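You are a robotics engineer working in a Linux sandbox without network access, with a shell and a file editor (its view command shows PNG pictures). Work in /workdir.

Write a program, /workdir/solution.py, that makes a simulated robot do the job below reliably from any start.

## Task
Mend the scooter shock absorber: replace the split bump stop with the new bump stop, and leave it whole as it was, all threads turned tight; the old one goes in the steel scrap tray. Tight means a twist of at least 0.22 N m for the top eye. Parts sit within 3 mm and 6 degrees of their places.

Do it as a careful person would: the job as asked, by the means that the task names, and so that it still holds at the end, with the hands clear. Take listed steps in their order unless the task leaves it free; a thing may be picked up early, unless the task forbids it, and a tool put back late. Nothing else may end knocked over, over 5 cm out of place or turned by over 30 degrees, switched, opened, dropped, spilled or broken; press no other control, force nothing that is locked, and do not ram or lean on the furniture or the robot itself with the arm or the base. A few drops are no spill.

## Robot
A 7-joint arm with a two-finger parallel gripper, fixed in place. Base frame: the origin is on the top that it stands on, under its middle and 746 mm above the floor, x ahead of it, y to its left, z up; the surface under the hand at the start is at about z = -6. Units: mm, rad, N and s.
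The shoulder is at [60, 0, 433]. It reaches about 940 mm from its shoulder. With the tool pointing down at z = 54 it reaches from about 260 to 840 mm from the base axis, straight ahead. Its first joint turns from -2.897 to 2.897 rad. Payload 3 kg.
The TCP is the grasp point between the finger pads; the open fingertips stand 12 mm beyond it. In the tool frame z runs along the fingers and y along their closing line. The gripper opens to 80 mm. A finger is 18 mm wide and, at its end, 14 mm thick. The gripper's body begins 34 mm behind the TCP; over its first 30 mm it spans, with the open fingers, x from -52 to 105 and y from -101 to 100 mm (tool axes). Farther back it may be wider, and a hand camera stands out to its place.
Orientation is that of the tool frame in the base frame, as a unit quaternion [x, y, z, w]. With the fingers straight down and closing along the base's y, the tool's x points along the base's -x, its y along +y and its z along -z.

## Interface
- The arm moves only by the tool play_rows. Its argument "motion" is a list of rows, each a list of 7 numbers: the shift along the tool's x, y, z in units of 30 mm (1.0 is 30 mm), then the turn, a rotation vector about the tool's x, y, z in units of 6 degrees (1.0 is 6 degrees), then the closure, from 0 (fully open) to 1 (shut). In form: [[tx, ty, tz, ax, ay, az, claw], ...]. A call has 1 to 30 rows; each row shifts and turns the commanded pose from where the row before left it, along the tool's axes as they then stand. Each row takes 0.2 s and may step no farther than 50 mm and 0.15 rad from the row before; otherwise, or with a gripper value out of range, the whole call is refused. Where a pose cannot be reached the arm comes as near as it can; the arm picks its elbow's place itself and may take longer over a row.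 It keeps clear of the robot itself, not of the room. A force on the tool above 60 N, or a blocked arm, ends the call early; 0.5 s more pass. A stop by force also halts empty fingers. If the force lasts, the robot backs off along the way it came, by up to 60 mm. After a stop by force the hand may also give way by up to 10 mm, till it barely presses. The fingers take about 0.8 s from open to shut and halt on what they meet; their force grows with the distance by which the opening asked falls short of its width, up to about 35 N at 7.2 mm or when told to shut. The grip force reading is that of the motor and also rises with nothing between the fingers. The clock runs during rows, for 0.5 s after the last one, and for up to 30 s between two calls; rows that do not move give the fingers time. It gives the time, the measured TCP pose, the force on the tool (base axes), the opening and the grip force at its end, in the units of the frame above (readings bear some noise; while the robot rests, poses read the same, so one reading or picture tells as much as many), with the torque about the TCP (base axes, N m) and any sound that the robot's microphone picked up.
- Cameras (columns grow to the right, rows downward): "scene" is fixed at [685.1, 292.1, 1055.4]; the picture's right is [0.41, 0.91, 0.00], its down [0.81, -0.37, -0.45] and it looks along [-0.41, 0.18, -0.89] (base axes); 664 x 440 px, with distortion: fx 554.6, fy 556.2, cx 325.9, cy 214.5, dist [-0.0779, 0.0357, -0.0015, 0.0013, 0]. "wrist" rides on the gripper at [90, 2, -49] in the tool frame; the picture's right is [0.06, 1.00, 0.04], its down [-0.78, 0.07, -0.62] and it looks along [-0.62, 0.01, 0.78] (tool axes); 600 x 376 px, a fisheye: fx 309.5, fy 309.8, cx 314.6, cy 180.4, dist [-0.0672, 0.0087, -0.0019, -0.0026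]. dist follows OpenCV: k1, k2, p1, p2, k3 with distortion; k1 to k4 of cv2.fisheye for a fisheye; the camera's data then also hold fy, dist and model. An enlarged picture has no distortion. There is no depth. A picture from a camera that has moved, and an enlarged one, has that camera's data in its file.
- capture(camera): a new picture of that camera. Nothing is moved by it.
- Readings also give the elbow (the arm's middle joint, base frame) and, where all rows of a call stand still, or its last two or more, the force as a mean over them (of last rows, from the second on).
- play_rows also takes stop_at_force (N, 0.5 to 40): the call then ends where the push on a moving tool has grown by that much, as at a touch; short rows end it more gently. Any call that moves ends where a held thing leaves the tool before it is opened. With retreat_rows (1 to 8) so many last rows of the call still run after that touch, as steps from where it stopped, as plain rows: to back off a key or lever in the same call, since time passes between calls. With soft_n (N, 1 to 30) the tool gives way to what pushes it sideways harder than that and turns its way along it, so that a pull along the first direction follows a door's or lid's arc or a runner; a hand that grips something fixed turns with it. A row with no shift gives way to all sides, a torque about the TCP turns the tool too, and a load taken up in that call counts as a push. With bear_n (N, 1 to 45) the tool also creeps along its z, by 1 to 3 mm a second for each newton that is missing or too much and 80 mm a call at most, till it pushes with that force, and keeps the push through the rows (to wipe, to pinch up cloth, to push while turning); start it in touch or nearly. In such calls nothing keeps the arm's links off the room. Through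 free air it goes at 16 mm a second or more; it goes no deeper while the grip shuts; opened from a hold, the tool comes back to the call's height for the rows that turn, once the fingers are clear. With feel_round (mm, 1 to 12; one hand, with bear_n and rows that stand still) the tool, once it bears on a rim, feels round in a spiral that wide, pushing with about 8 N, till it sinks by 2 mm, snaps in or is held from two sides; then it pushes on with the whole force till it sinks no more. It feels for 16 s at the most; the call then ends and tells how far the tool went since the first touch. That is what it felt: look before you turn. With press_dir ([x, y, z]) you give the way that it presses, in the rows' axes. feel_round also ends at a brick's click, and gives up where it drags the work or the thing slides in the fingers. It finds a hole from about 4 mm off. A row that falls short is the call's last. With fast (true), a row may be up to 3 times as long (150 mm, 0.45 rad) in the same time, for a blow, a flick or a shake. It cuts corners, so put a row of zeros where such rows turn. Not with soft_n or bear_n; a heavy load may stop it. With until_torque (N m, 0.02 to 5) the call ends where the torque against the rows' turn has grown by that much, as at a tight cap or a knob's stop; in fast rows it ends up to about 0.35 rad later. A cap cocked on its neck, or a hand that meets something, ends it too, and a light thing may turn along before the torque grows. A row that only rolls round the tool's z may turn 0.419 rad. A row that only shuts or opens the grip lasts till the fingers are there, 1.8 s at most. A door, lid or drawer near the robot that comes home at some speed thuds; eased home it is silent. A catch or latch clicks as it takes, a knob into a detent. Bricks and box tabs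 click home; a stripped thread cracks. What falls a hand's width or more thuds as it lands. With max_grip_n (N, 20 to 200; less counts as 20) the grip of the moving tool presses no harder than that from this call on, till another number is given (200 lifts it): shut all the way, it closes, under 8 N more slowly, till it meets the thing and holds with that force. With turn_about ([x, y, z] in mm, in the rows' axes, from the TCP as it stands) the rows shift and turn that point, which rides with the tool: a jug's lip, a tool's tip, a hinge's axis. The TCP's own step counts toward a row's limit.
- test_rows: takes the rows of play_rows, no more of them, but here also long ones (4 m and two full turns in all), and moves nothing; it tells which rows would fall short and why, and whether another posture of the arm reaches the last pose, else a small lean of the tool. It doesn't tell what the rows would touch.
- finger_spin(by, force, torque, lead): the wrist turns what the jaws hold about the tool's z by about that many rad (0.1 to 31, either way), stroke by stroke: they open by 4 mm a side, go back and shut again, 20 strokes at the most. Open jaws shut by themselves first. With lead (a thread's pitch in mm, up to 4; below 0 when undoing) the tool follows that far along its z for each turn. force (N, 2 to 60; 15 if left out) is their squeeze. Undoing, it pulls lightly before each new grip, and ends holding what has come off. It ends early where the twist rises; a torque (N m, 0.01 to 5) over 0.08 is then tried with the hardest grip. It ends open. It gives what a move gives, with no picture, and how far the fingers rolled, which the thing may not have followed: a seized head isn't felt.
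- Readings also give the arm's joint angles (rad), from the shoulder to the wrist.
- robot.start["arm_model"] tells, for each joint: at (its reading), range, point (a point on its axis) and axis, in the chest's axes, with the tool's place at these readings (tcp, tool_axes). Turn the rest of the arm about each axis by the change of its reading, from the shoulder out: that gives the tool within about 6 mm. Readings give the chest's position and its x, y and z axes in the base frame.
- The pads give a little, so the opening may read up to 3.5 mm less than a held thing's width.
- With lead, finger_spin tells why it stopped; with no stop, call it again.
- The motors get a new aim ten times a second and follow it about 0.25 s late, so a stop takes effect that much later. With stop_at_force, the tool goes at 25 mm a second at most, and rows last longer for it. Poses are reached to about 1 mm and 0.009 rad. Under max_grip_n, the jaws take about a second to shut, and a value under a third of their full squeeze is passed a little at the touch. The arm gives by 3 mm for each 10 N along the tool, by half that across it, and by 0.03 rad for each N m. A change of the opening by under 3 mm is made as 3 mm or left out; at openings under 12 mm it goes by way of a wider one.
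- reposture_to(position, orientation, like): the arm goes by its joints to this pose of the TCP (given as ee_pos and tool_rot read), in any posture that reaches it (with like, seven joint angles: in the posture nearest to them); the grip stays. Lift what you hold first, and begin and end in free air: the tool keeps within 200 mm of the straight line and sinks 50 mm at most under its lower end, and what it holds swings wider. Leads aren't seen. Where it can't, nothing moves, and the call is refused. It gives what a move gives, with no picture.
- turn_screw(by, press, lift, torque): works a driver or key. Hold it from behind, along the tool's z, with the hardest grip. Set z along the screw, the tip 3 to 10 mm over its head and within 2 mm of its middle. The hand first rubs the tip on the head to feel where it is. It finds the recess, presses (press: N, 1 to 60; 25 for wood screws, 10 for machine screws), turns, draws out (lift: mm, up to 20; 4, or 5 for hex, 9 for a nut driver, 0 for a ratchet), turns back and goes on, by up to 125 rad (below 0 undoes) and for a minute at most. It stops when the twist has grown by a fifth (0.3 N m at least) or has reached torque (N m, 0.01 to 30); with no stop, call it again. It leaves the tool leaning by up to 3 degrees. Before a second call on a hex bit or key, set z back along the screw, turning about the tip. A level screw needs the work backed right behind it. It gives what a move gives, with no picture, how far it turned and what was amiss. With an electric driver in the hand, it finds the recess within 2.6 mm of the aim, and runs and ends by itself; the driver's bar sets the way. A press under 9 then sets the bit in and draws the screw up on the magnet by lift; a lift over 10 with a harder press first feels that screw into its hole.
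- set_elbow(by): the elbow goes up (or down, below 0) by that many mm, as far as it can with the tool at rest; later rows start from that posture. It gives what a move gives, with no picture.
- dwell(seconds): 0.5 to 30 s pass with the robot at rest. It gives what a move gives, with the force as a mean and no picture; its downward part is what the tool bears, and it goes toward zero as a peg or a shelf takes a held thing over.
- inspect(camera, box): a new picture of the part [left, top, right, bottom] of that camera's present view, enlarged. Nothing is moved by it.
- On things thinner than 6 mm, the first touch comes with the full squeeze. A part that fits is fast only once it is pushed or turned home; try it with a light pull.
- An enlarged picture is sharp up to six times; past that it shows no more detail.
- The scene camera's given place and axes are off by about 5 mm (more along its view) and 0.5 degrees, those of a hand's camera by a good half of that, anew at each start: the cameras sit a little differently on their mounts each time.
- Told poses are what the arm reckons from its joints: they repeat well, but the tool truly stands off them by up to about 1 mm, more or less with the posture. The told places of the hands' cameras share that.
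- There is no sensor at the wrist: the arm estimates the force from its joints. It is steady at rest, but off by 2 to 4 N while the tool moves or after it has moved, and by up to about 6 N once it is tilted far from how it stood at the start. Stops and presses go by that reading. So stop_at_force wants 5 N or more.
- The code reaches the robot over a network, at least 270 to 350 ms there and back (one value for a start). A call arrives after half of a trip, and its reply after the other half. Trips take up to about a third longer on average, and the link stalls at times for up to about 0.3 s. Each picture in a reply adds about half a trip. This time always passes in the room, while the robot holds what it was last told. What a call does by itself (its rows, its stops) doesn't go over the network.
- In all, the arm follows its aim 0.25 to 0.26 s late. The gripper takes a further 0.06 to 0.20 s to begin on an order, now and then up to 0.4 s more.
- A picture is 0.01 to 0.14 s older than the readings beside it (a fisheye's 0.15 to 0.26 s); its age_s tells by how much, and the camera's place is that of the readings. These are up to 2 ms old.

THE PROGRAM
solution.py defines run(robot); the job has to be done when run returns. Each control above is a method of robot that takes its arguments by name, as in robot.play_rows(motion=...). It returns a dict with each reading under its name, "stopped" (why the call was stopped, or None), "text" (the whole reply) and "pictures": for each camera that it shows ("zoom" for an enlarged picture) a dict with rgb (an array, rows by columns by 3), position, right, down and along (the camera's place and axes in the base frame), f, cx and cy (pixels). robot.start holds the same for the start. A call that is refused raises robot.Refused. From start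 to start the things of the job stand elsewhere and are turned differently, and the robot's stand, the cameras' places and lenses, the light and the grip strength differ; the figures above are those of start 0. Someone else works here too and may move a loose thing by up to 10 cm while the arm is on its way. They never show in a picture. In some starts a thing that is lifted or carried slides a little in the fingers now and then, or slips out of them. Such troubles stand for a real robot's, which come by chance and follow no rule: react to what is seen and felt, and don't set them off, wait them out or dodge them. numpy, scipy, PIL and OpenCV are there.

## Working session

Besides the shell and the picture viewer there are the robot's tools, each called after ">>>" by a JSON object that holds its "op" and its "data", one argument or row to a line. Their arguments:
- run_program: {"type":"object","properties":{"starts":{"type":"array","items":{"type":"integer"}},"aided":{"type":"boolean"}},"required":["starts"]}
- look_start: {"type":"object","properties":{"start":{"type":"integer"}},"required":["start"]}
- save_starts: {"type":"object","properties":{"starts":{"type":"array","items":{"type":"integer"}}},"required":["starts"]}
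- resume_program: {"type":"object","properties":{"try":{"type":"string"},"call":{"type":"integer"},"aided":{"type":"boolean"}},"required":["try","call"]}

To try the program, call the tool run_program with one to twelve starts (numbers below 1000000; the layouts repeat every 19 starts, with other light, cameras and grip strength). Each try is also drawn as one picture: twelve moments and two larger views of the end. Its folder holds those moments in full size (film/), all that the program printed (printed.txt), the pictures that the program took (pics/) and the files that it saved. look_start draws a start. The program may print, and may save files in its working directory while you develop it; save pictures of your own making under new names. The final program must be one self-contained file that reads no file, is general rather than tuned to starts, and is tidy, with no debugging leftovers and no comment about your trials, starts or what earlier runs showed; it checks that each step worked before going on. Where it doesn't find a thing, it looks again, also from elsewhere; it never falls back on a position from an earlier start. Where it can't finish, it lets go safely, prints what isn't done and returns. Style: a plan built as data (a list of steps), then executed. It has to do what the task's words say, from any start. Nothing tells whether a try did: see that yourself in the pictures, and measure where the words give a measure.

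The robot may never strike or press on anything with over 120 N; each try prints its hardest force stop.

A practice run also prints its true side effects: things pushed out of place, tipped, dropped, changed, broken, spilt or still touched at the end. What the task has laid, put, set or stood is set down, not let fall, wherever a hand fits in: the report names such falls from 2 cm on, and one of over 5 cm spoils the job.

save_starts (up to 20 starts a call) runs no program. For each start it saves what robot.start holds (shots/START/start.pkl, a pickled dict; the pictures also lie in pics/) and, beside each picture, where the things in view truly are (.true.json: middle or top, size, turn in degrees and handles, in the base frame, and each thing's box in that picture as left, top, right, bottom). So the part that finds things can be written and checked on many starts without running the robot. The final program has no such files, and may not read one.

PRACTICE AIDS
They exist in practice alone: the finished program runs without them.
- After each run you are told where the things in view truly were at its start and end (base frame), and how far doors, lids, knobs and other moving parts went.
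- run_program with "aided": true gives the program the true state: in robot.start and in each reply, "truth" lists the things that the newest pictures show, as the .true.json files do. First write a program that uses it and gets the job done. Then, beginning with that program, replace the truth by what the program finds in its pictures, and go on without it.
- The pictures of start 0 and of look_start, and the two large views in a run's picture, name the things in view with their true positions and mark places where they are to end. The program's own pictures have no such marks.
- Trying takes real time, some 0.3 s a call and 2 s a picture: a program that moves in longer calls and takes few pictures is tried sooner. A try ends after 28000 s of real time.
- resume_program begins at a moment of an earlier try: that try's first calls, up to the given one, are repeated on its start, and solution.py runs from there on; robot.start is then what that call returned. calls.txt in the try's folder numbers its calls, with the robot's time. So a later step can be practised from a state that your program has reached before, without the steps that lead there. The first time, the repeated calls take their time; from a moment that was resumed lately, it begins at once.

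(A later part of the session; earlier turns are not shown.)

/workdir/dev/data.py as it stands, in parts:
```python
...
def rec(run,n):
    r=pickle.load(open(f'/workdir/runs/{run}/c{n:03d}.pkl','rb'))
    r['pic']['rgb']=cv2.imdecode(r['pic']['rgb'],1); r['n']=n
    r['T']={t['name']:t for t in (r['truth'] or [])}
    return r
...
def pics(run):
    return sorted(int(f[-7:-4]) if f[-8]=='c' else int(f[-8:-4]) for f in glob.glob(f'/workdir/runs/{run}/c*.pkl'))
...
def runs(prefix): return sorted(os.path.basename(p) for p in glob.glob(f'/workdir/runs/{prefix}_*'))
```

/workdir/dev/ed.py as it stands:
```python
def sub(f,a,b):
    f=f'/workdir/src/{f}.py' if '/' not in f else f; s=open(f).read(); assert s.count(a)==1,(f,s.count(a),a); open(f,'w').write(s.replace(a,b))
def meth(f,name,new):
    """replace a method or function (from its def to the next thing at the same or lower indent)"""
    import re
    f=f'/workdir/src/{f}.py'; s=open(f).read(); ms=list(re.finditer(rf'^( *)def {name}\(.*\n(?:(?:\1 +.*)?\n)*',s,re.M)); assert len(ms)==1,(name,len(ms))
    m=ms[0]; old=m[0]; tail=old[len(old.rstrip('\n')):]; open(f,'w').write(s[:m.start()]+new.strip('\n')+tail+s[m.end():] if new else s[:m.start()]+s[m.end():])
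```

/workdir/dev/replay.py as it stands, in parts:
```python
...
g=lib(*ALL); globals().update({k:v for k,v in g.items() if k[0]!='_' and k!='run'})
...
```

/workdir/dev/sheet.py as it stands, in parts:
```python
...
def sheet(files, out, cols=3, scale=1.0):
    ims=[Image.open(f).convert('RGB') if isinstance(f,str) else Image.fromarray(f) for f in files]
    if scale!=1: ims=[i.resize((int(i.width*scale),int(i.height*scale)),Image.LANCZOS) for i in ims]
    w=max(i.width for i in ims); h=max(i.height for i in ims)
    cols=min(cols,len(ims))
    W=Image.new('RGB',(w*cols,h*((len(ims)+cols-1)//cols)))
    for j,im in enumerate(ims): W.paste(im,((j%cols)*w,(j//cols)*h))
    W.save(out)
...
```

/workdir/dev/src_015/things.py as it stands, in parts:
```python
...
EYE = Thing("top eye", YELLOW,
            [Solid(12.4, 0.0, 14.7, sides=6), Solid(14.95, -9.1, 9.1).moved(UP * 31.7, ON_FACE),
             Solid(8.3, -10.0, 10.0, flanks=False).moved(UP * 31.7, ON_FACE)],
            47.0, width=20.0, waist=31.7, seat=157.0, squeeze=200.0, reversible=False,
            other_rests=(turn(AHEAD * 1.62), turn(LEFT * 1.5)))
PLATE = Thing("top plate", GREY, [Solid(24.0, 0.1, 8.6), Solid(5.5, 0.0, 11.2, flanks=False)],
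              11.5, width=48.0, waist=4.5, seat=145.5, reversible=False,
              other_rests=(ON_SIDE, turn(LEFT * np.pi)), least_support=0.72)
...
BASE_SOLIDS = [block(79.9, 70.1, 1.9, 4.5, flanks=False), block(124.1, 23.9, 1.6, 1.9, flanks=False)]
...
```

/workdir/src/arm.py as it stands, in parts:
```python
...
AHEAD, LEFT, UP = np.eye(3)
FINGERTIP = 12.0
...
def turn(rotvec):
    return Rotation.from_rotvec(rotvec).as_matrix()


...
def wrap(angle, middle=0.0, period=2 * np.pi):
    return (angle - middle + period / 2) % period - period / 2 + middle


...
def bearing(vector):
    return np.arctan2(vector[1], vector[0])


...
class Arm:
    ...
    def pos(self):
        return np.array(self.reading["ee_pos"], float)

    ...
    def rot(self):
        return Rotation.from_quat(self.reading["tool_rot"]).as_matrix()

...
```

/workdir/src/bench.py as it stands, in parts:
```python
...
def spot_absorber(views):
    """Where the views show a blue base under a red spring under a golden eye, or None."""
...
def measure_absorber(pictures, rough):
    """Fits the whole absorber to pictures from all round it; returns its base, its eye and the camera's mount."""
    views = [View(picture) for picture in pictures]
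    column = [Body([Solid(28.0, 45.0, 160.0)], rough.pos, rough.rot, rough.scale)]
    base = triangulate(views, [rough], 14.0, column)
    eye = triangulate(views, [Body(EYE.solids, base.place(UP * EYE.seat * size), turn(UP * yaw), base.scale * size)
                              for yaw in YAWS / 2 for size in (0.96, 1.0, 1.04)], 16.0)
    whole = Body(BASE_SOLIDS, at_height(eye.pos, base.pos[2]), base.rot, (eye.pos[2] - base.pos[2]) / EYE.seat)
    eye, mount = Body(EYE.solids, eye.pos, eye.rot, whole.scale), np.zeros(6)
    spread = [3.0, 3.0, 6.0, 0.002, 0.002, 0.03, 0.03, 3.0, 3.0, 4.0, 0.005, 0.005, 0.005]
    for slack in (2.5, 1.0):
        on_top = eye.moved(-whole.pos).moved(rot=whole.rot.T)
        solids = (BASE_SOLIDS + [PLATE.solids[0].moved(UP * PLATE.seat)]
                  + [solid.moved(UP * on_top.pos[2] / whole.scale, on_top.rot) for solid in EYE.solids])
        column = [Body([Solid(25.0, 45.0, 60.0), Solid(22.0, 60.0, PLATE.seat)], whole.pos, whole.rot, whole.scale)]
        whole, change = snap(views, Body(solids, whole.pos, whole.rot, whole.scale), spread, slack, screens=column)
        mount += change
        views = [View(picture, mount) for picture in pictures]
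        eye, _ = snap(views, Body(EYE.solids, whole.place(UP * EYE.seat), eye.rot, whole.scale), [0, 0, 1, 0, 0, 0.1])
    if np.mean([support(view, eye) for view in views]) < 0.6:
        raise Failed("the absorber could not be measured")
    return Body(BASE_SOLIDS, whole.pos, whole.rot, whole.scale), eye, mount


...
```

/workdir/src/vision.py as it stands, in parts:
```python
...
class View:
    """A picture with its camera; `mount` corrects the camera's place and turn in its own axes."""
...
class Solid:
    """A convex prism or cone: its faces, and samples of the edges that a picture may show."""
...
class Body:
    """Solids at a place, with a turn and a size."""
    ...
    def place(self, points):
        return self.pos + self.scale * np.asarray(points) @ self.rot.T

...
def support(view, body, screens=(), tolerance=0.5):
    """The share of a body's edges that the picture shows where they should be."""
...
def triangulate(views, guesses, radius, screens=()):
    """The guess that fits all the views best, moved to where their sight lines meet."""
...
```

>>> {"op": "run_program", "data": {
  "starts": [19,21,22,23,24,25,28,30,31,33,35,36],
  "aided": true
}}

```text
start 19: the program ran to its end; ended at 1513 s after 732 calls; force stops 0; side effects: sh old was dropped, not set down; picture: runs/016_start19/film.png
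truly, at the start (base frame, mm): spring seat middle [219.0, 372.0, 61.0], turned 49.0 degrees; new bump stop middle [250.0, 476.0, 3.0], turned 123.0 degrees; dust sleeve middle [219.0, 372.0, 101.0], turned 49.0 degrees; coil spring middle [219.0, 372.0, 106.0], turned 49.0 degrees; top plate middle [219.0, 372.0, 151.0], turned 49.0 degrees; top eye middle [219.0, 372.0, 181.0], turned 49.0 degrees; scrap top [381.0, 664.0, -3.0], turned 31.0 degrees
truly, at the end (base frame, mm): spring seat middle [219.0, 372.0, 61.0], turned 48.0 degrees; dust sleeve middle [219.0, 371.0, 101.0], turned 109.0 degrees; coil spring middle [218.0, 371.0, 106.0], turned 106.0 degrees; top plate middle [218.0, 371.0, 151.0], turned 97.0 degrees; top eye middle [219.0, 372.0, 181.0], turned -128.0 degrees; split bump stop middle [392.0, 646.0, 10.0], turned 157.0 degrees; scrap top [381.0, 664.0, -3.0], turned 31.0 degrees; leaflet middle [80.0, 530.0, 132.0], turned 47.0 degrees
unscrew the top eye: (dev back)
take off the top plate: (dev drop)
put the split bump stop in the scrap tray: (dev drop)
fit the coil spring: the coil spring does not go onto the rod
screw the top eye on tight: the part slipped out of the fingers
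screw the top eye on tight: the hand was held up on its way: out of reach
The shock absorber is mended.

start 21: the program ran to its end; ended at 688 s after 493 calls; force stops 0; side effects: none; picture: runs/016_start21/film.png
truly, at the start (base frame, mm): spring seat middle [175.0, 371.0, 56.0], turned 41.0 degrees; new bump stop middle [276.0, 514.0, 1.0], turned 111.0 degrees; coil spring middle [175.0, 371.0, 97.0], turned 41.0 degrees; top plate middle [175.0, 371.0, 140.0], turned 41.0 degrees; top eye middle [175.0, 371.0, 169.0], turned -79.0 degrees; scrap top [319.0, 384.0, -3.0], turned 63.0 degrees; leaflet middle [28.0, 490.0, 122.0], turned 42.0 degrees
truly, at the end (base frame, mm): spring seat middle [175.0, 371.0, 56.0], turned 41.0 degrees; steel stop ring middle [175.0, 371.0, 117.0], turned 47.0 degrees; dust sleeve middle [176.0, 372.0, 94.0], turned 42.0 degrees; coil spring middle [237.0, 341.0, 14.0], turned -18.0 degrees; top plate middle [392.0, 279.0, -2.0], turned -32.0 degrees; top eye middle [300.0, 256.0, 15.0], turned -135.0 degrees; split bump stop middle [335.0, 393.0, 5.0], turned 32.0 degrees; scrap top [331.0, 385.0, -3.0], turned 66.0 degrees; steel scrap tray middle [331.0, 385.0, 5.0], turned 66.0 degrees; leaflet middle [28.0, 490.0, 122.0], turned 42.0 degrees
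take off the coil spring: (dev near)
fit the coil spring: the hand was held up on its way: out of reach
fit the coil spring: the hand has no room or no reach there
fit the coil spring: the hand has no room or no reach there
fit the coil spring: the hand has no room or no reach there
fit the coil spring: the hand has no room or no reach there
fit the coil spring: the hand has no room or no reach there
Not done: fit the coil spring; fit the top plate; screw the top eye on tight; take the hand clear

start 22: the program ran to its end; ended at 1647 s after 861 calls; force stops 0; side effects: none; picture: runs/016_start22/film.png
truly, at the start (base frame, mm): spring seat middle [175.0, 408.0, 56.0], turned 48.0 degrees; new bump stop middle [317.0, 335.0, -1.0], turned 29.0 degrees; dust sleeve middle [175.0, 408.0, 96.0], turned 48.0 degrees; coil spring middle [175.0, 408.0, 100.0], turned 48.0 degrees; top plate middle [175.0, 408.0, 144.0], turned 48.0 degrees; top eye middle [175.0, 408.0, 173.0], turned 48.0 degrees; scrap top [358.0, 527.0, -6.0], turned -50.0 degrees; steel scrap tray middle [358.0, 527.0, 2.0], turned -50.0 degrees
truly, at the end (base frame, mm): spring seat middle [175.0, 408.0, 56.0], turned 48.0 degrees; dust sleeve middle [176.0, 408.0, 96.0], turned 45.0 degrees; coil spring middle [177.0, 408.0, 100.0], turned 55.0 degrees; top plate middle [176.0, 408.0, 144.0], turned 58.0 degrees; top eye middle [175.0, 408.0, 173.0], turned -146.0 degrees; split bump stop middle [358.0, 517.0, 3.0], turned 144.0 degrees; scrap top [358.0, 527.0, -6.0], turned -50.0 degrees; leaflet middle [-2.0, 637.0, 125.0], turned 53.0 degrees; steel scrap tray middle [358.0, 527.0, 2.0], turned -50.0 degrees
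unscrew the top eye: (dev back)
put the split bump stop in the scrap tray: (dev drop)
The shock absorber is mended.

start 23: the program ran to its end; ended at 1202 s after 624 calls; force stops 1, the hardest at 60 N; side effects: none; picture: runs/016_start23/film.png
truly, at the start (base frame, mm): spring seat middle [283.0, 281.0, 59.0], turned 40.0 degrees; new bump stop middle [335.0, 391.0, 1.0], turned -155.0 degrees; coil spring middle [283.0, 281.0, 103.0], turned 40.0 degrees; top plate middle [283.0, 281.0, 148.0], turned 40.0 degrees; top eye middle [283.0, 281.0, 177.0], turned 40.0 degrees; scrap top [508.0, 321.0, -4.0], turned 104.0 degrees; leaflet middle [89.0, 494.0, 128.0], turned 26.0 degrees
truly, at the end (base frame, mm): spring seat middle [284.0, 281.0, 59.0], turned 40.0 degrees; coil spring middle [283.0, 282.0, 103.0], turned 50.0 degrees; top plate middle [283.0, 281.0, 148.0], turned 43.0 degrees; top eye middle [283.0, 281.0, 177.0], turned -143.0 degrees; split bump stop middle [509.0, 321.0, 5.0], turned 75.0 degrees; scrap top [508.0, 321.0, -4.0], turned 104.0 degrees; leaflet middle [89.0, 494.0, 128.0], turned 26.0 degrees; steel scrap tray middle [508.0, 321.0, 4.0], turned 104.0 degrees
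unscrew the top eye: (dev drop)
unscrew the top eye: (dev near)
put the split bump stop in the scrap tray: (dev drop)
The shock absorber is mended.

start 24: the program ran to its end; ended at 364 s after 192 calls; force stops 0; side effects: none; picture: runs/016_start24/film.png
truly, at the start (base frame, mm): spring seat middle [303.0, 276.0, 55.0], turned 39.0 degrees; new bump stop middle [433.0, 443.0, -1.0], turned -39.0 degrees; dust sleeve middle [303.0, 276.0, 93.0], turned 39.0 degrees; coil spring middle [303.0, 276.0, 97.0], turned 39.0 degrees; top plate middle [303.0, 276.0, 140.0], turned 39.0 degrees; top eye middle [303.0, 276.0, 169.0], turned 39.0 degrees; scrap top [532.0, 337.0, -6.0], turned 9.0 degrees
truly, at the end (base frame, mm): spring seat middle [303.0, 276.0, 55.0], turned 39.0 degrees; new bump stop middle [433.0, 443.0, -1.0], turned -39.0 degrees; dust sleeve middle [303.0, 276.0, 93.0], turned 39.0 degrees; coil spring middle [303.0, 276.0, 97.0], turned 39.0 degrees; top plate middle [303.0, 276.0, 140.0], turned 39.0 degrees; top eye middle [310.0, 277.0, 175.0], turned 172.0 degrees; scrap top [532.0, 337.0, -6.0], turned 9.0 degrees; leaflet middle [57.0, 408.0, 131.0], turned 38.0 degrees
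unscrew the top eye: (dev back)
unscrew the top eye: the top eye was not found
unscrew the top eye: the top eye was not found
unscrew the top eye: the top eye was not found
unscrew the top eye: the top eye was not found
unscrew the top eye: the top eye was not found
Not done: unscrew the top eye; take off the top plate; take off the coil spring; take off the dust sleeve; take off the stop ring; put the split bump stop in the scrap tray; fit the new bump stop; fit the stop ring; fit the dust sleeve; fit the coil spring; fit the top plate; screw the top eye on tight; take the hand clear

start 25: the program ran to its end; ended at 1303 s after 684 calls; force stops 0; side effects: none; picture: runs/016_start25/film.png
truly, at the start (base frame, mm): spring seat middle [277.0, 506.0, 60.0], turned 41.0 degrees; new bump stop middle [293.0, 442.0, 3.0], turned -140.0 degrees; dust sleeve middle [277.0, 506.0, 99.0], turned 41.0 degrees; coil spring middle [277.0, 506.0, 103.0], turned 41.0 degrees; top plate middle [277.0, 506.0, 148.0], turned 41.0 degrees; top eye middle [277.0, 506.0, 177.0], turned 41.0 degrees; scrap top [418.0, 668.0, -2.0], turned -105.0 degrees
truly, at the end (base frame, mm): spring seat middle [277.0, 506.0, 60.0], turned 41.0 degrees; dust sleeve middle [277.0, 506.0, 99.0], turned -21.0 degrees; coil spring middle [277.0, 506.0, 103.0], turned 97.0 degrees; top plate middle [277.0, 506.0, 148.0], turned 11.0 degrees; top eye middle [277.0, 506.0, 177.0], turned 45.0 degrees; split bump stop middle [424.0, 673.0, 7.0], turned 37.0 degrees; scrap top [418.0, 669.0, -2.0], turned -105.0 degrees; steel scrap tray middle [418.0, 669.0, 6.0], turned -105.0 degrees; leaflet middle [83.0, 755.0, 120.0], turned 52.0 degrees
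take off the top plate: the hand has no room or no reach there
The shock absorber is mended.

start 28: the program ran to its end; ended at 570 s after 287 calls; force stops 1, the hardest at 62 N; side effects: none; picture: runs/016_start28/film.png
truly, at the start (base frame, mm): spring seat middle [105.0, 429.0, 61.0], turned 50.0 degrees; new bump stop middle [100.0, 572.0, 4.0], turned -43.0 degrees; dust sleeve middle [105.0, 429.0, 100.0], turned 50.0 degrees; coil spring middle [105.0, 429.0, 104.0], turned 50.0 degrees; top plate middle [105.0, 429.0, 148.0], turned 50.0 degrees; top eye middle [105.0, 429.0, 177.0], turned 50.0 degrees; scrap top [328.0, 579.0, -1.0], turned -154.0 degrees; leaflet middle [-61.0, 594.0, 139.0], turned 49.0 degrees
truly, at the end (base frame, mm): spring seat middle [105.0, 429.0, 61.0], turned 50.0 degrees; new bump stop middle [105.0, 429.0, 110.0], turned -122.0 degrees; steel stop ring middle [105.0, 430.0, 124.0], turned 44.0 degrees; dust sleeve middle [111.0, 215.0, 11.0], turned -113.0 degrees; coil spring middle [321.0, 381.0, 34.0], turned 41.0 degrees; top plate middle [230.0, 352.0, 1.0], turned 26.0 degrees; top eye middle [255.0, 447.0, 19.0], turned -105.0 degrees; split bump stop middle [328.0, 584.0, 8.0], turned 28.0 degrees; scrap top [328.0, 579.0, -1.0], turned -154.0 degrees; leaflet middle [-61.0, 594.0, 139.0], turned 49.0 degrees; steel scrap tray middle [328.0, 579.0, 7.0], turned -154.0 degrees
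take off the top plate: the hand has no room or no reach there
take off the dust sleeve: (dev drop)
fit the dust sleeve: the hand has no room or no reach there
fit the dust sleeve: the hand has no room or no reach there
fit the dust sleeve: the hand has no room or no reach there
fit the dust sleeve: the hand has no room or no reach there
fit the dust sleeve: the hand has no room or no reach there
fit the dust sleeve: the hand has no room or no reach there
Not done: fit the dust sleeve; fit the coil spring; fit the top plate; screw the top eye on tight; take the hand clear

start 30: the program ran to its end; ended at 1722 s after 866 calls; force stops 0; side effects: none; picture: runs/016_start30/film.png
truly, at the start (base frame, mm): spring seat middle [308.0, 398.0, 54.0], turned 42.0 degrees; new bump stop middle [455.0, 569.0, 1.0], turned -102.0 degrees; coil spring middle [308.0, 398.0, 95.0], turned 42.0 degrees; top plate middle [308.0, 398.0, 136.0], turned 42.0 degrees; top eye middle [308.0, 398.0, 163.0], turned 42.0 degrees; scrap top [522.0, 509.0, -4.0], turned -45.0 degrees
truly, at the end (base frame, mm): spring seat middle [308.0, 398.0, 54.0], turned 42.0 degrees; dust sleeve middle [308.0, 398.0, 91.0], turned -122.0 degrees; coil spring middle [308.0, 398.0, 95.0], turned 44.0 degrees; top plate middle [308.0, 399.0, 136.0], turned 122.0 degrees; top eye middle [308.0, 398.0, 163.0], turned 48.0 degrees; split bump stop middle [525.0, 511.0, 5.0], turned 43.0 degrees; scrap top [523.0, 509.0, -4.0], turned -45.0 degrees; leaflet middle [178.0, 672.0, 128.0], turned 52.0 degrees; steel scrap tray middle [523.0, 509.0, 5.0], turned -45.0 degrees
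take off the top plate: the hand has no room or no reach there
fit the dust sleeve: (dev drop)
The shock absorber is mended.

start 31: the program ran to its end; ended at 710 s after 637 calls; force stops 0; side effects: sh old was dropped, not set down; picture: runs/016_start31/film.png
truly, at the start (base frame, mm): spring seat middle [299.0, 352.0, 54.0], turned 41.0 degrees; new bump stop middle [434.0, 483.0, 1.0], turned -74.0 degrees; dust sleeve middle [299.0, 352.0, 92.0], turned 41.0 degrees; coil spring middle [299.0, 352.0, 95.0], turned 41.0 degrees; top plate middle [299.0, 352.0, 137.0], turned 41.0 degrees; top eye middle [299.0, 352.0, 165.0], turned 41.0 degrees; scrap top [473.0, 409.0, -4.0], turned 41.0 degrees; steel scrap tray middle [473.0, 409.0, 4.0], turned 41.0 degrees
truly, at the end (base frame, mm): spring seat middle [299.0, 352.0, 54.0], turned 41.0 degrees; new bump stop middle [434.0, 483.0, 1.0], turned -74.0 degrees; steel stop ring middle [514.0, 289.0, -3.0], turned -48.0 degrees; dust sleeve middle [448.0, 205.0, 25.0], turned 14.0 degrees; coil spring middle [639.0, 160.0, 13.0], turned 150.0 degrees; top plate middle [352.0, 216.0, -2.0], turned 16.0 degrees; top eye middle [416.0, 294.0, 14.0], turned -131.0 degrees; split bump stop middle [579.0, 646.0, 3.0], turned 61.0 degrees; scrap top [473.0, 409.0, -4.0], turned 41.0 degrees; steel scrap tray middle [473.0, 409.0, 4.0], turned 41.0 degrees
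survey the absorber and the table: the absorber could not be measured
survey the absorber and the table: the absorber could not be measured
survey the absorber and the table: the absorber could not be measured
take off the top plate: the hand has no room or no reach there
take off the coil spring: the part slipped out of the fingers
take off the coil spring: (dev drop)
put the split bump stop in the scrap tray: (dev drop)
put the split bump stop in the scrap tray: the hand has no room or no reach there
put the split bump stop in the scrap tray: the hand has no room or no reach there
put the split bump stop in the scrap tray: the hand has no room or no reach there
put the split bump stop in the scrap tray: the hand has no room or no reach there
put the split bump stop in the scrap tray: the hand has no room or no reach there
Not done: put the split bump stop in the scrap tray; fit the new bump stop; fit the stop ring; fit the dust sleeve; fit the coil spring; fit the top plate; screw the top eye on tight; take the hand clear

start 33: the program ran to its end; ended at 1600 s after 859 calls; force stops 0; side effects: none; picture: runs/016_start33/film.png
truly, at the start (base frame, mm): spring seat middle [240.0, 497.0, 61.0], turned 49.0 degrees; new bump stop middle [482.0, 552.0, 1.0], turned -89.0 degrees; dust sleeve middle [240.0, 497.0, 103.0], turned 49.0 degrees; coil spring middle [240.0, 497.0, 107.0], turned 49.0 degrees; top plate middle [240.0, 497.0, 154.0], turned 49.0 degrees; top eye middle [240.0, 497.0, 185.0], turned 49.0 degrees; scrap top [366.0, 648.0, -5.0], turned -180.0 degrees; fork oil bottle cap middle [-368.0, 355.0, 154.0], turned 8.0 degrees; fork oil bottle middle [-368.0, 355.0, 76.0], turned 8.0 degrees
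truly, at the end (base frame, mm): spring seat middle [240.0, 498.0, 61.0], turned 49.0 degrees; coil spring middle [241.0, 499.0, 107.0], turned 37.0 degrees; top plate middle [240.0, 497.0, 154.0], turned 40.0 degrees; top eye middle [240.0, 497.0, 185.0], turned -131.0 degrees; split bump stop middle [368.0, 658.0, 5.0], turned 44.0 degrees; scrap top [367.0, 649.0, -5.0], turned -180.0 degrees; leaflet middle [130.0, 704.0, 123.0], turned 47.0 degrees; steel scrap tray middle [367.0, 649.0, 3.0], turned -180.0 degrees
unscrew the top eye: (dev back)
take off the coil spring: (dev drop)
The shock absorber is mended.

start 35: the program ran to its end; ended at 1215 s after 597 calls; force stops 0; side effects: none; picture: runs/016_start35/film.png
truly, at the start (base frame, mm): spring seat middle [394.0, 87.0, 62.0], turned -2.0 degrees; new bump stop middle [454.0, 8.0, 4.0], turned -28.0 degrees; coil spring middle [394.0, 87.0, 106.0], turned -2.0 degrees; top plate middle [394.0, 87.0, 151.0], turned -2.0 degrees; top eye middle [394.0, 87.0, 183.0], turned 25.0 degrees; scrap top [545.0, -40.0, -2.0], turned -133.0 degrees
truly, at the end (base frame, mm): spring seat middle [394.0, 87.0, 62.0], turned -2.0 degrees; coil spring middle [393.0, 88.0, 106.0], turned -54.0 degrees; top plate middle [394.0, 87.0, 151.0], turned 29.0 degrees; top eye middle [394.0, 87.0, 181.0], turned 1.0 degrees; split bump stop middle [557.0, -38.0, 7.0], turned -17.0 degrees; scrap top [546.0, -41.0, -2.0], turned -133.0 degrees; steel scrap tray middle [546.0, -41.0, 6.0], turned -133.0 degrees; leaflet middle [325.0, 386.0, 135.0], turned -6.0 degrees
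take off the top plate: the hand has no room or no reach there
take off the stop ring: (dev drop)
The shock absorber is mended.

start 36: the program ran to its end; ended at 1135 s after 599 calls; force stops 0; side effects: none; picture: runs/016_start36/film.png
truly, at the start (base frame, mm): spring seat middle [361.0, 333.0, 66.0], turned 40.0 degrees; new bump stop middle [543.0, 405.0, 7.0], turned 171.0 degrees; coil spring middle [361.0, 333.0, 110.0], turned 40.0 degrees; top plate middle [361.0, 333.0, 156.0], turned 40.0 degrees; top eye middle [361.0, 333.0, 186.0], turned -108.0 degrees; scrap top [604.0, 475.0, 2.0], turned 151.0 degrees
truly, at the end (base frame, mm): spring seat middle [361.0, 333.0, 65.0], turned 40.0 degrees; coil spring middle [361.0, 332.0, 110.0], turned 33.0 degrees; top plate middle [362.0, 332.0, 155.0], turned 41.0 degrees; top eye middle [361.0, 333.0, 185.0], turned 41.0 degrees; split bump stop middle [623.0, 490.0, 11.0], turned 32.0 degrees; scrap top [614.0, 483.0, 2.0], turned 146.0 degrees; leaflet middle [230.0, 492.0, 125.0], turned 59.0 degrees; steel scrap tray middle [614.0, 483.0, 10.0], turned 146.0 degrees
unscrew the top eye: (dev drop)
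screw the top eye on tight: (dev drop)
The shock absorber is mended.
```

```bash
cd /workdir/dev && export OMP_NUM_THREADS=1 OPENBLAS_NUM_THREADS=1; cat t6.out | cut -c1-170 | tail -42; grep -h "SURVEY err" ../runs/016_*/log.txt | cut -c1-150; python3 - <<'E'
from replay import *
run='016_start31'; P=pics(run); print(P[:40])
ims=[rec(run,n)['pic']['rgb'] for n in P[3:9]]
sheet(ims,'a.png',3,.75)
E
```

```text
BAD 014_start13 323 HAND top eye [-0.9 -0.1 -8.2] 1.9831394746809856 ([321.0, 454.0, 196.0], 3)
BAD 014_start13 335 HAND top eye [ 0.1 -0.1 -4.6] 3.604361495968374 ([321.0, 456.0, 195.0], 10)
BAD 014_start14 168 TABLE dust sleeve None None ([169.0, 471.0, 13.0], 82)
BAD 014_start14 172 TABLE dust sleeve [0.9 2.3 3.4] 7.999999999999986 ([169.0, 471.0, 13.0], 82)
BAD 014_start15 24 TABLE scrap tray None None None
BAD 014_start4 99 TABLE top eye [-9.1  0.3  0.5] 0.18083718880663469 ([244.0, 214.0, 4.0], 93)
BAD 014_start9 326 TABLE scrap tray None None None
HAND coil spring 23 mean [ 0.1 -0.1  0.6  0.3] max [1.  1.2 1.4 0.6]
HAND dust sleeve 22 mean [ 0.2 -0.1  0.2  0.3] max [1.3 1.  1.3 0.7]
HAND new bump stop 12 mean [0.1 0.1 0.4 0.4] max [0.9 1.2 1.1 0.6]
HAND steel stop ring 23 mean [ 0.4 -0.1  0.3  0.5] max [1.6 0.9 1.1 0.8]
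HAND top eye 18 mean [ 0.1 -0.1 -0.1  0.6] max [1.8 0.9 1.6 3.7]
HAND top plate 22 mean [-0.7 -0.1  0.6  1.2] max [1.7 1.5 1.5 2.2]
ROD coil spring 23 mean [ 0.3 -0.   0.4  0.1] max [2.  1.5 1.2 0.3]
ROD dust sleeve 23 mean [0.2 0.  0.3 0.1] max [1.6 1.2 1.  0.3]
ROD new bump stop 12 mean [0.  0.1 0.2 0.2] max [1.5 1.6 1.3 0.5]
ROD split bump stop 15 mean [-0.  -0.1  0.2  0.2] max [1.3 1.3 1.  0.3]
ROD steel stop ring 24 mean [ 0.  -0.   0.3  0.2] max [1.3 1.4 1.  0.9]
ROD top eye 54 mean [ 0.  -0.1  0.   0.3] max [1.4 1.2 1.1 1. ]
ROD top plate 22 mean [ 0.  -0.   0.3  0.2] max [1.1 1.  1.3 0.4]
TABLE coil spring 26 mean [0.1 0.1 0.5 0. ] max [1.5 1.6 1.5 0. ]
TABLE dust sleeve 24 mean [ 0.1 -0.   0.5  0. ] max [1.1 1.2 1.6 0. ]
TABLE new bump stop 28 mean [ 0.1  0.  -0.4  0. ] max [3.1 2.3 2.5 0. ]
TABLE scrap tray 30 mean [1.  0.5 0.4 0. ] max [3.8 5.7 1.5 0. ]
TABLE split bump stop 14 mean [-0.2  0.1  1.1  0. ] max [1.2 1.5 4.2 0. ]
TABLE steel stop ring 26 mean [ 0.1 -0.1  0.3  0. ] max [1.5 1.2 1.5 0. ]
TABLE top eye 24 mean [ 0.3  0.  -0.2  0. ] max [3.4 1.4 1.6 0.2]
TABLE top plate 27 mean [-0.  -0.1  0.2  0. ] max [2.4 1.5 1.3 0. ]
   # SURVEY err xy [-0.7,-0.5] level -0.4 plate -0.6 yaw 49.0 leaflet [13.0,174.0,-5.0] -1.0
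   # SURVEY err xy [0.1,0.3] level 0.0 plate 0.5 yaw 41.0 leaflet [-17.0,163.0,-6.0] 0.0
   # SURVEY err xy [0.4,0.2] level -0.1 plate -0.6 yaw 48.0 leaflet [1.0,169.0,-4.0] 1.0
   # SURVEY err xy [-0.0,-0.6] level -0.4 plate -0.5 yaw 40.0 leaflet [-0.0,171.0,-5.0] 0.0
   # SURVEY err xy [0.3,0.7] level 0.7 plate -0.1 yaw 39.0 leaflet [-27.0,176.0,-5.0] 0.0
   # SURVEY err xy [-0.1,-0.1] level -0.9 plate -0.9 yaw 41.0 leaflet [-2.0,163.0,-9.0] 0.0
   # SURVEY err xy [-0.8,-0.1] level 1.8 plate -0.4 yaw 50.0 leaflet [6.0,179.0,-6.0] -1.0
   # SURVEY err xy [0.8,0.8] level 1.8 plate 0.4 yaw 42.0 leaflet [-6.0,172.0,-10.0] -2.0
   # SURVEY err xy [-0.0,0.9] level -4.8 plate -1.2 yaw 41.0 leaflet [9.0,156.0,2.0] 1.0
   # SURVEY err xy [0.1,0.7] level -0.5 plate -0.8 yaw 49.0 leaflet [-13.0,164.0,-1.0] -1.0
   # SURVEY err xy [-0.2,-0.5] level -0.3 plate 0.5 yaw -2.0 leaflet [-8.0,177.0,-5.0] 2.0
   # SURVEY err xy [0.2,-0.4] level -0.5 plate -0.7 yaw 40.0 leaflet [-1.0,159.0,-4.0] 1.0
[2, 4, 6, 8, 10, 12, 14, 16, 18, 22, 24, 26, 28, 30, 32, 34, 36, 38, 42, 44, 46, 48, 50, 52, 54, 56, 58, 62, 64, 66, 68, 70, 72, 74, 76, 78, 85, 86, 87, 89]
```

View /workdir/dev/a.png

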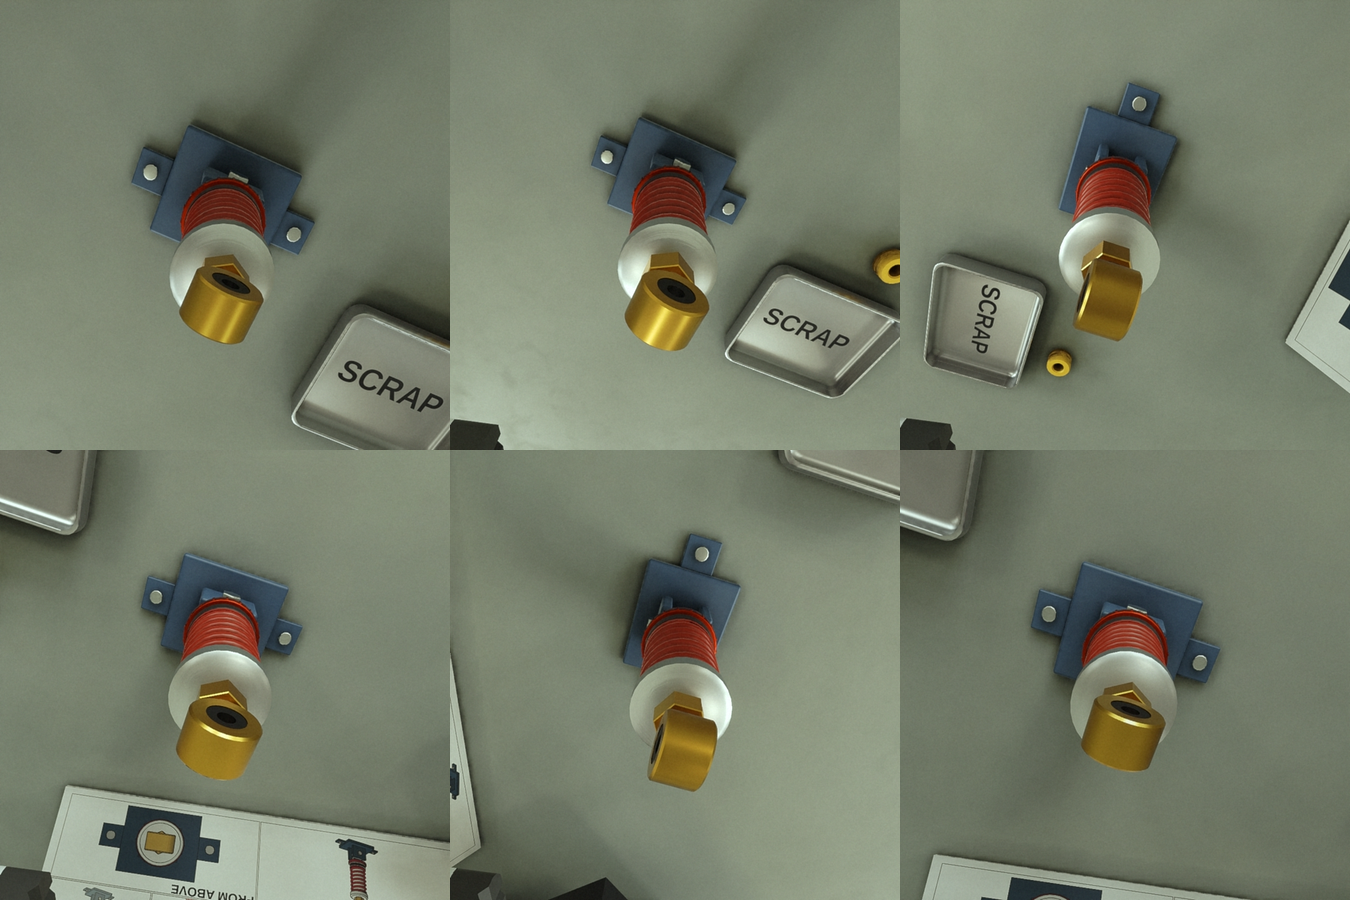

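```bash
cd /workdir/dev && export OMP_NUM_THREADS=1 OPENBLAS_NUM_THREADS=1; cat > t23.py <<'E'
"""survey replay, stage by stage: t23.py RUN k"""
from replay import *
run=sys.argv[1]; k=int(sys.argv[2]) if len(sys.argv)>2 else 0
R=[rec(run,n) for n in pics(run)[9*k:9*k+9]]; wide=[r['pic'] for r in R[:3]]; P=[r['pic'] for r in R[3:]]
T={}; [T.update(r['T']) for r in R]
print('true',T['top plate']['centre'],T['top plate']['foot_top_z'],T['new bump stop']['foot_top_z'][0],T['spring seat']['yaw'] if 'spring seat' in T else None)
middle=spot_absorber([View(p) for p in wide]); print('middle',middle)
log=[]
def spy(name):
    f=g[name]
    def c(*a,**k):
        r=f(*a,**k); b=r[0] if isinstance(r,tuple) else r
        print(name,len(b.solids),b.pos,round(np.degrees(bearing(b.rot[:,0])),1),round(b.scale,3),np.round(r[1]*[1,1,1,1000,1000,1000],1) if isinstance(r,tuple) and r[1].any() else '', [round(support(v,b),2) for v in a[0]]); log.append(b); return r
    g[name]=c
spy('triangulate'); spy('snap')
rough=g['triangulate']([View(p) for p in wide+P[:1]],[Body(BASE_SOLIDS,middle,turn(UP*a),s) for a in np.arange(0,np.pi,.06) for s in (.9,.95,1,1.05,1.1)],18.,[Body([Solid(28.,45.,200.)],middle)])
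try: base,eye,mount=g['measure_absorber'](P,rough)
except Failed as e: print(e)
E
python3 t23.py 016_start31; python3 t23.py 016_start31 3;  python3 t23.py 016_start30; python3 t23.py 016_start33
```

```text
true [299.0, 352.0, 137.0] [132.0, 143.0] -8.0 41.0
middle [294.9 354.3   0. ]
triangulate 2 [295.4 356.3   1.8] 41.3 0.95  [0.36, 0.57, 0.53, 0.37]
triangulate 2 [298.2 352.1  -8.4] 41.3 0.95  [0.14, 0.31, 0.15, 0.21, 0.14, 0.11]
triangulate 3 [298.6 352.3 141.8] 45.0 0.95  [0.29, 0.33, 0.18, 0.27, 0.18, 0.24]
snap 6 [298.7 352.8  -9.8] 42.0 0.955 [-0.8 -1.6 -2.3 -8.1 -7.6 -3.6] [0.24, 0.28, 0.14, 0.24, 0.2, 0.2]
snap 3 [298.6 352.6 140.2] 44.9 0.955  [0.32, 0.24, 0.33, 0.28, 0.27, 0.42]
snap 6 [298.4 352.5 -11.2] 41.9 0.964 [ 0.3  0.3  0.7  2.  -4.5 -3.8] [0.33, 0.35, 0.32, 0.35, 0.37, 0.38]
snap 3 [298.7 353.  140.1] 42.7 0.964  [0.78, 0.41, 0.43, 0.25, 0.28, 0.38]
the absorber could not be measured
true [299.0, 352.0, 137.0] [132.0, 143.0] -8.0 41.0
middle [294. 354.   0.]
triangulate 2 [296.1 355.5  -0.1] 41.3 0.95  [0.28, 0.56, 0.54, 0.4]
triangulate 2 [301.  359.4 -33.5] 41.3 0.95  [0.42, 0.36, 0.17, 0.16, 0.15, 0.16]
triangulate 3 [301.4 358.  127.1] 37.5 0.988  [0.37, 0.38, 0.54, 0.42, 0.47, 0.39]
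snap 6 [298.8 353.6 -26. ] 42.3 1.0 [-1.8 -1.2 -1.8 -1.6 -9.3 -5.5] [0.22, 0.22, 0.26, 0.21, 0.16, 0.15]
snap 3 [299.  353.6 131.8] 40.9 1.0  [0.76, 0.78, 0.81, 0.78, 0.82, 0.79]
snap 6 [298.8 352.9 -19.2] 42.3 0.986 [-0.6  0.9  0.1 -0.1  0.3 -3. ] [0.38, 0.45, 0.4, 0.39, 0.42, 0.4]
snap 3 [299.  352.9 136.4] 41.7 0.986  [0.77, 0.78, 0.84, 0.85, 0.81, 0.83]
true [308.0, 398.0, 136.0] [131.0, 141.0] -8.0 42.0
middle [312. 406.   0.]
triangulate 2 [311.7 401.5   7.6] 41.3 0.95  [0.49, 0.85, 0.63, 0.41]
triangulate 2 [309.3 399.7  12.5] 41.3 0.95  [0.52, 0.36, 0.37, 0.43, 0.42, 0.32]
triangulate 3 [308.9 399.1 151.7] 45.0 0.912  [0.29, 0.29, 0.22, 0.24, 0.21, 0.28]
snap 6 [309.2 399.1   3.4] 41.9 0.936 [-2.3  1.1 -3.1  5.6 -1.8  0.1] [0.31, 0.27, 0.22, 0.24, 0.28, 0.27]
snap 3 [308.9 398.9 150.5] 41.6 0.936  [0.89, 0.89, 0.83, 0.95, 0.84, 0.86]
snap 6 [309.4 399.    2.7] 42.2 0.943 [-0.2  0.1 -2.  -1.6  0.3  0.8] [0.9, 0.62, 0.79, 0.86, 0.78, 0.89]
snap 3 [308.9 398.8 150.9] 42.1 0.943  [0.9, 0.92, 0.82, 0.96, 0.8, 0.88]
true [240.0, 497.0, 154.0] [148.0, 160.0] -9.0 49.0
middle [236. 502.   0.]
triangulate 2 [243.3 496.6  -2.5] 48.1 1.05  [0.41, 0.88, 0.78, 0.32]
triangulate 2 [239.8 498.9  12.4] 48.1 1.05  [0.25, 0.34, 0.26, 0.34, 0.26, 0.34]
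triangulate 3 [240.1 497.8 166.7] 52.5 1.008  [0.34, 0.29, 0.69, 0.51, 0.53, 0.28]
snap 6 [240.1 498.1  -2. ] 47.8 1.06 [-0.1  0.1 -7.5  5.3  4.6  2.3] [0.33, 0.41, 0.38, 0.4, 0.35, 0.27]
snap 3 [240.1 497.8 164.5] 49.7 1.06  [0.8, 0.89, 0.79, 0.97, 0.89, 0.77]
snap 6 [240.1 498.1  -4.8] 48.1 1.076 [ 0.2 -0.3 -2.8 -0.9 -0.6 -0.7] [0.7, 0.76, 0.62, 0.72, 0.64, 0.48]
snap 3 [240.1 497.8 164.2] 49.1 1.076  [0.89, 0.96, 0.88, 0.97, 0.87, 0.89]
```

```bash
cd /workdir/dev && export OMP_NUM_THREADS=1 OPENBLAS_NUM_THREADS=1; cat > t24.py <<'E'
"""survey replay on all runs, with extra mount error (env X = size factor)"""
from replay import *
from multiprocessing import Pool
import time
cv2.setNumThreads(1)
X=float(os.environ.get('X',0))
def one(job):
    run,k=job; rng=np.random.default_rng(abs(hash((int(run[:3]),int(run[9:]),k)))%2**32)
    R=[rec(run,n) for n in pics(run)[9*k:9*k+9]]; T={}; [T.update(r['T']) for r in R]
    d=X*rng.normal(0,1,6)*[1.6,1.6,2.5,.003,.003,.003]
    for r in R:
        p=r['pic']; A=np.column_stack([p['right'],p['down'],p['along']]); p['position']=p['position']+A@d[:3]; p['right'],p['down'],p['along']=(A@turn(d[3:])).T
    wide=[r['pic'] for r in R[:3]]; P=[r['pic'] for r in R[3:]]
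    middle=spot_absorber([View(p) for p in wide])
    rough=triangulate([View(p) for p in wide+P[:1]],[Body(BASE_SOLIDS,middle,turn(UP*a),s) for a in np.arange(0,np.pi,.06) for s in (.9,.95,1,1.05,1.1)],18.,[Body([Solid(28.,45.,200.)],middle)])
    t=time.time()
    try: base,eye,mount=measure_absorber(P,rough)
    except Failed as e: return job,None
    t=time.time()-t
    V=[View(p,mount) for p in P]; col=[Body([Solid(28.,45.,200.)],base.pos,base.rot,base.scale)]
    z=[float(re.search(r'p=\[.*?,.*?,(.*?)\]',l)[1]) for l in open(f'/workdir/runs/{run}/log.txt') if 'touch' in l and 'p=' in l][0]
    e=z-FINGERTIP-eye.place(UP*EYE.height)[2]; p=T['top plate']
    return job,np.r_[(base.place(UP*150)-p['centre'])[:2],base.pos[2]+e-T['new bump stop']['foot_top_z'][0],base.place(UP*(PLATE.seat+5.75))[2]+e-np.mean(p['foot_top_z']),wrap(np.degrees(bearing(base.rot[:,0]))-p['yaw'],0,180),e,mount[3:]*1000,10*np.mean([support(v,base,col) for v in V]),10*np.mean([support(v,eye) for v in V]),t]
jobs=[(r,0) for p in sys.argv[1].split(',') for r in runs(p)]+[('016_start31',k) for k in (1,2,3)]
R=Pool(2).map(one,jobs,1)
for j,v in R:
    if v is None or np.abs(v[:4]).max()>1.4 or v[9]<7 or '31' in j[0]: print(*j,v)
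A=np.array([v for j,v in R if v is not None]); print(len(A),'of',len(R),'x y level plate yaw ez mount3 supB supE t'); np.set_printoptions(precision=2); print(A.mean(0)); print(A.std(0)); print(A.min(0)); print(A.max(0))
E
time python3 t24.py 013,014,016
```

```text
013_start17 0 [-0.5 -0.5 -3.5 -2.4  0.3 -0.9 -3.7  2.5  1.2  9.6  9.1  1.4]
013_start18 0 [ 0.2 -1.5 -1.4 -0.9 -0.2  2.7 -2.8  3.2  3.1  9.1  9.   1.5]
014_start18 0 [ 0.3 -1.4 -3.  -1.2 -0.8  6.3 -3.4  3.9  2.2  8.1  8.8  1.4]
014_start9 0 [-1.2 -0.1 -1.1 -1.4  0.1 -0.4 -1.6  5.4  3.1  9.5  9.1  1.3]
016_start28 0 [-0.8 -0.1  1.8 -0.4 -0.3 -1.   1.8 -1.5  0.4  9.7  9.   1.3]
016_start30 0 [ 0.9  0.8  1.8  0.4  0.2 -9.   4.  -1.5  0.9  9.5  8.8  1.4]
016_start31 0 None
016_start31 1 None
016_start31 2 None
016_start31 3 [-0.1  0.9 -4.8 -1.2  1.3  6.4 -1.6 -9.  -8.5  9.9  8.2  1.3]
36 of 39 x y level plate yaw ez mount3 supB supE t
[ 0.03  0.09 -0.25 -0.41  0.19 -1.56 -1.02 -0.25 -0.03  9.29  8.91  1.35]
[0.42 0.64 1.33 0.62 0.65 3.73 2.78 3.1  2.28 0.57 0.24 0.04]
[-1.21 -1.53 -4.83 -2.45 -0.87 -8.95 -4.72 -8.99 -8.45  7.31  8.17  1.3 ]
[0.91 1.24 1.79 0.74 1.55 8.33 4.36 5.4  3.14 9.88 9.34 1.47]
real	0m52.621s
user	1m40.846s
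sys	0m1.360s
```

```bash
cd /workdir/dev && export OMP_NUM_THREADS=1 OPENBLAS_NUM_THREADS=1; python3 - <<'E'
from ed import *
sub('bench','''    spread = [3.0, 3.0, 6.0, 0.002, 0.002, 0.03, 0.03, 3.0, 3.0, 4.0, 0.005, 0.005, 0.005]
    for slack in (2.5, 1.0):''','''    spread = [5.0, 5.0, 15.0, 0.001, 0.001, 0.05, 0.06, 6.0, 6.0, 4.0, 0.015, 0.015, 0.015]
    for slack in (4.0, 2.5, 1.5, 1.0, 1.0):''')
E
python3 t24.py 013,014,016; X=1.5 python3 t24.py 013,014,016 | tail -15
```

```text
013_start17 0 [-0.5 -0.5 -3.6 -2.6  0.9  7.8 -3.8  6.2 -4.5  9.5  9.2  2.3]
013_start18 0 [  0.2  -1.6  -0.7  -0.9  -0.3 -20.6  -1.   -0.6   9.    9.8   8.9   2.4]
016_start28 0 [-0.8 -0.1  1.8 -0.4 -0.1  2.4  1.8 -0.1 -1.9  9.8  9.   2.7]
016_start30 0 [  0.8   0.9   1.8   0.6  -0.5 -10.2   3.8  -6.9   9.6   9.5   8.8   2.6]
016_start31 0 [ -0.3  -0.    1.7   1.1   0.1  -1.4   0.2 -12.    5.9   9.5   8.7   2.7]
016_start31 1 [-0.4  0.1  1.5  1.   1.  11.9 -2.2 -2.2 -7.8  9.5  8.8  2.7]
016_start31 2 [-0.4  0.1  1.8  1.1  0.4  2.8 -0.3 -9.3  1.4  9.6  8.8  2.7]
016_start31 3 [ -0.    0.2   2.    0.7   1.2   0.   -1.7  -7.7 -10.    9.9   8.1   2.5]
39 of 39 x y level plate yaw ez mount3 supB supE t
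[ 0.    0.06  0.1  -0.27  0.11 -2.14 -0.72 -0.99  0.31  9.6   8.9   2.5 ]
[ 0.4   0.59  1.08  0.68  0.92  7.69  3.03 11.05 13.9   0.23  0.25  0.12]
[ -1.2   -1.6   -3.55  -2.56  -1.76 -20.56  -6.12 -19.8  -38.86   8.88   8.15   2.31]
[ 0.81  1.18  1.97  1.09  2.26 19.88  4.31 27.94 21.7   9.9   9.36  2.73]
013_start17 0 [-0.5 -0.5 -3.5 -2.5  0.4  8.5 -9.4  8.9 -3.1  9.5  9.2  2.7]
013_start18 0 [  0.2  -1.6  -0.7  -0.9  -0.3 -21.1  -1.7   0.    8.7   9.8   8.9   2.6]
013_start7 0 [ 0.3  0.4 -1.4 -0.6  0.4  1.   5.9  5.2 -2.5  9.7  9.   2.7]
014_start18 0 None
016_start28 0 None
016_start30 0 [  0.9   0.8   1.8   0.7   0.4 -15.9  10.4   2.6  10.5   9.5   8.8   2.6]
016_start31 0 [ -0.3  -0.    1.7   1.1   0.   -5.8   7.5 -11.5   2.3   9.5   8.7   2.6]
016_start31 1 None
016_start31 2 [-0.4  0.1  1.8  1.1  0.3  4.5  7.  -6.4  4.6  9.7  8.8  2.5]
016_start31 3 [ -0.    0.2   1.9   0.7   1.2   0.   -5.2  -8.8 -13.7   9.9   8.1   2.4]
36 of 39 x y level plate yaw ez mount3 supB supE t
[ 0.03  0.1   0.03 -0.28  0.11 -3.16 -0.57 -0.41  1.46  9.58  8.91  2.63]
[ 0.39  0.57  1.05  0.67  0.91  8.09  6.26 11.36 14.01  0.23  0.25  0.11]
[ -1.19  -1.59  -3.52  -2.51  -1.97 -22.61 -14.29 -20.68 -36.34   8.88   8.15   2.39]
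[ 0.88  1.19  1.94  1.08  2.5  16.45 11.82 31.4  23.12  9.9   9.36  2.83]
```

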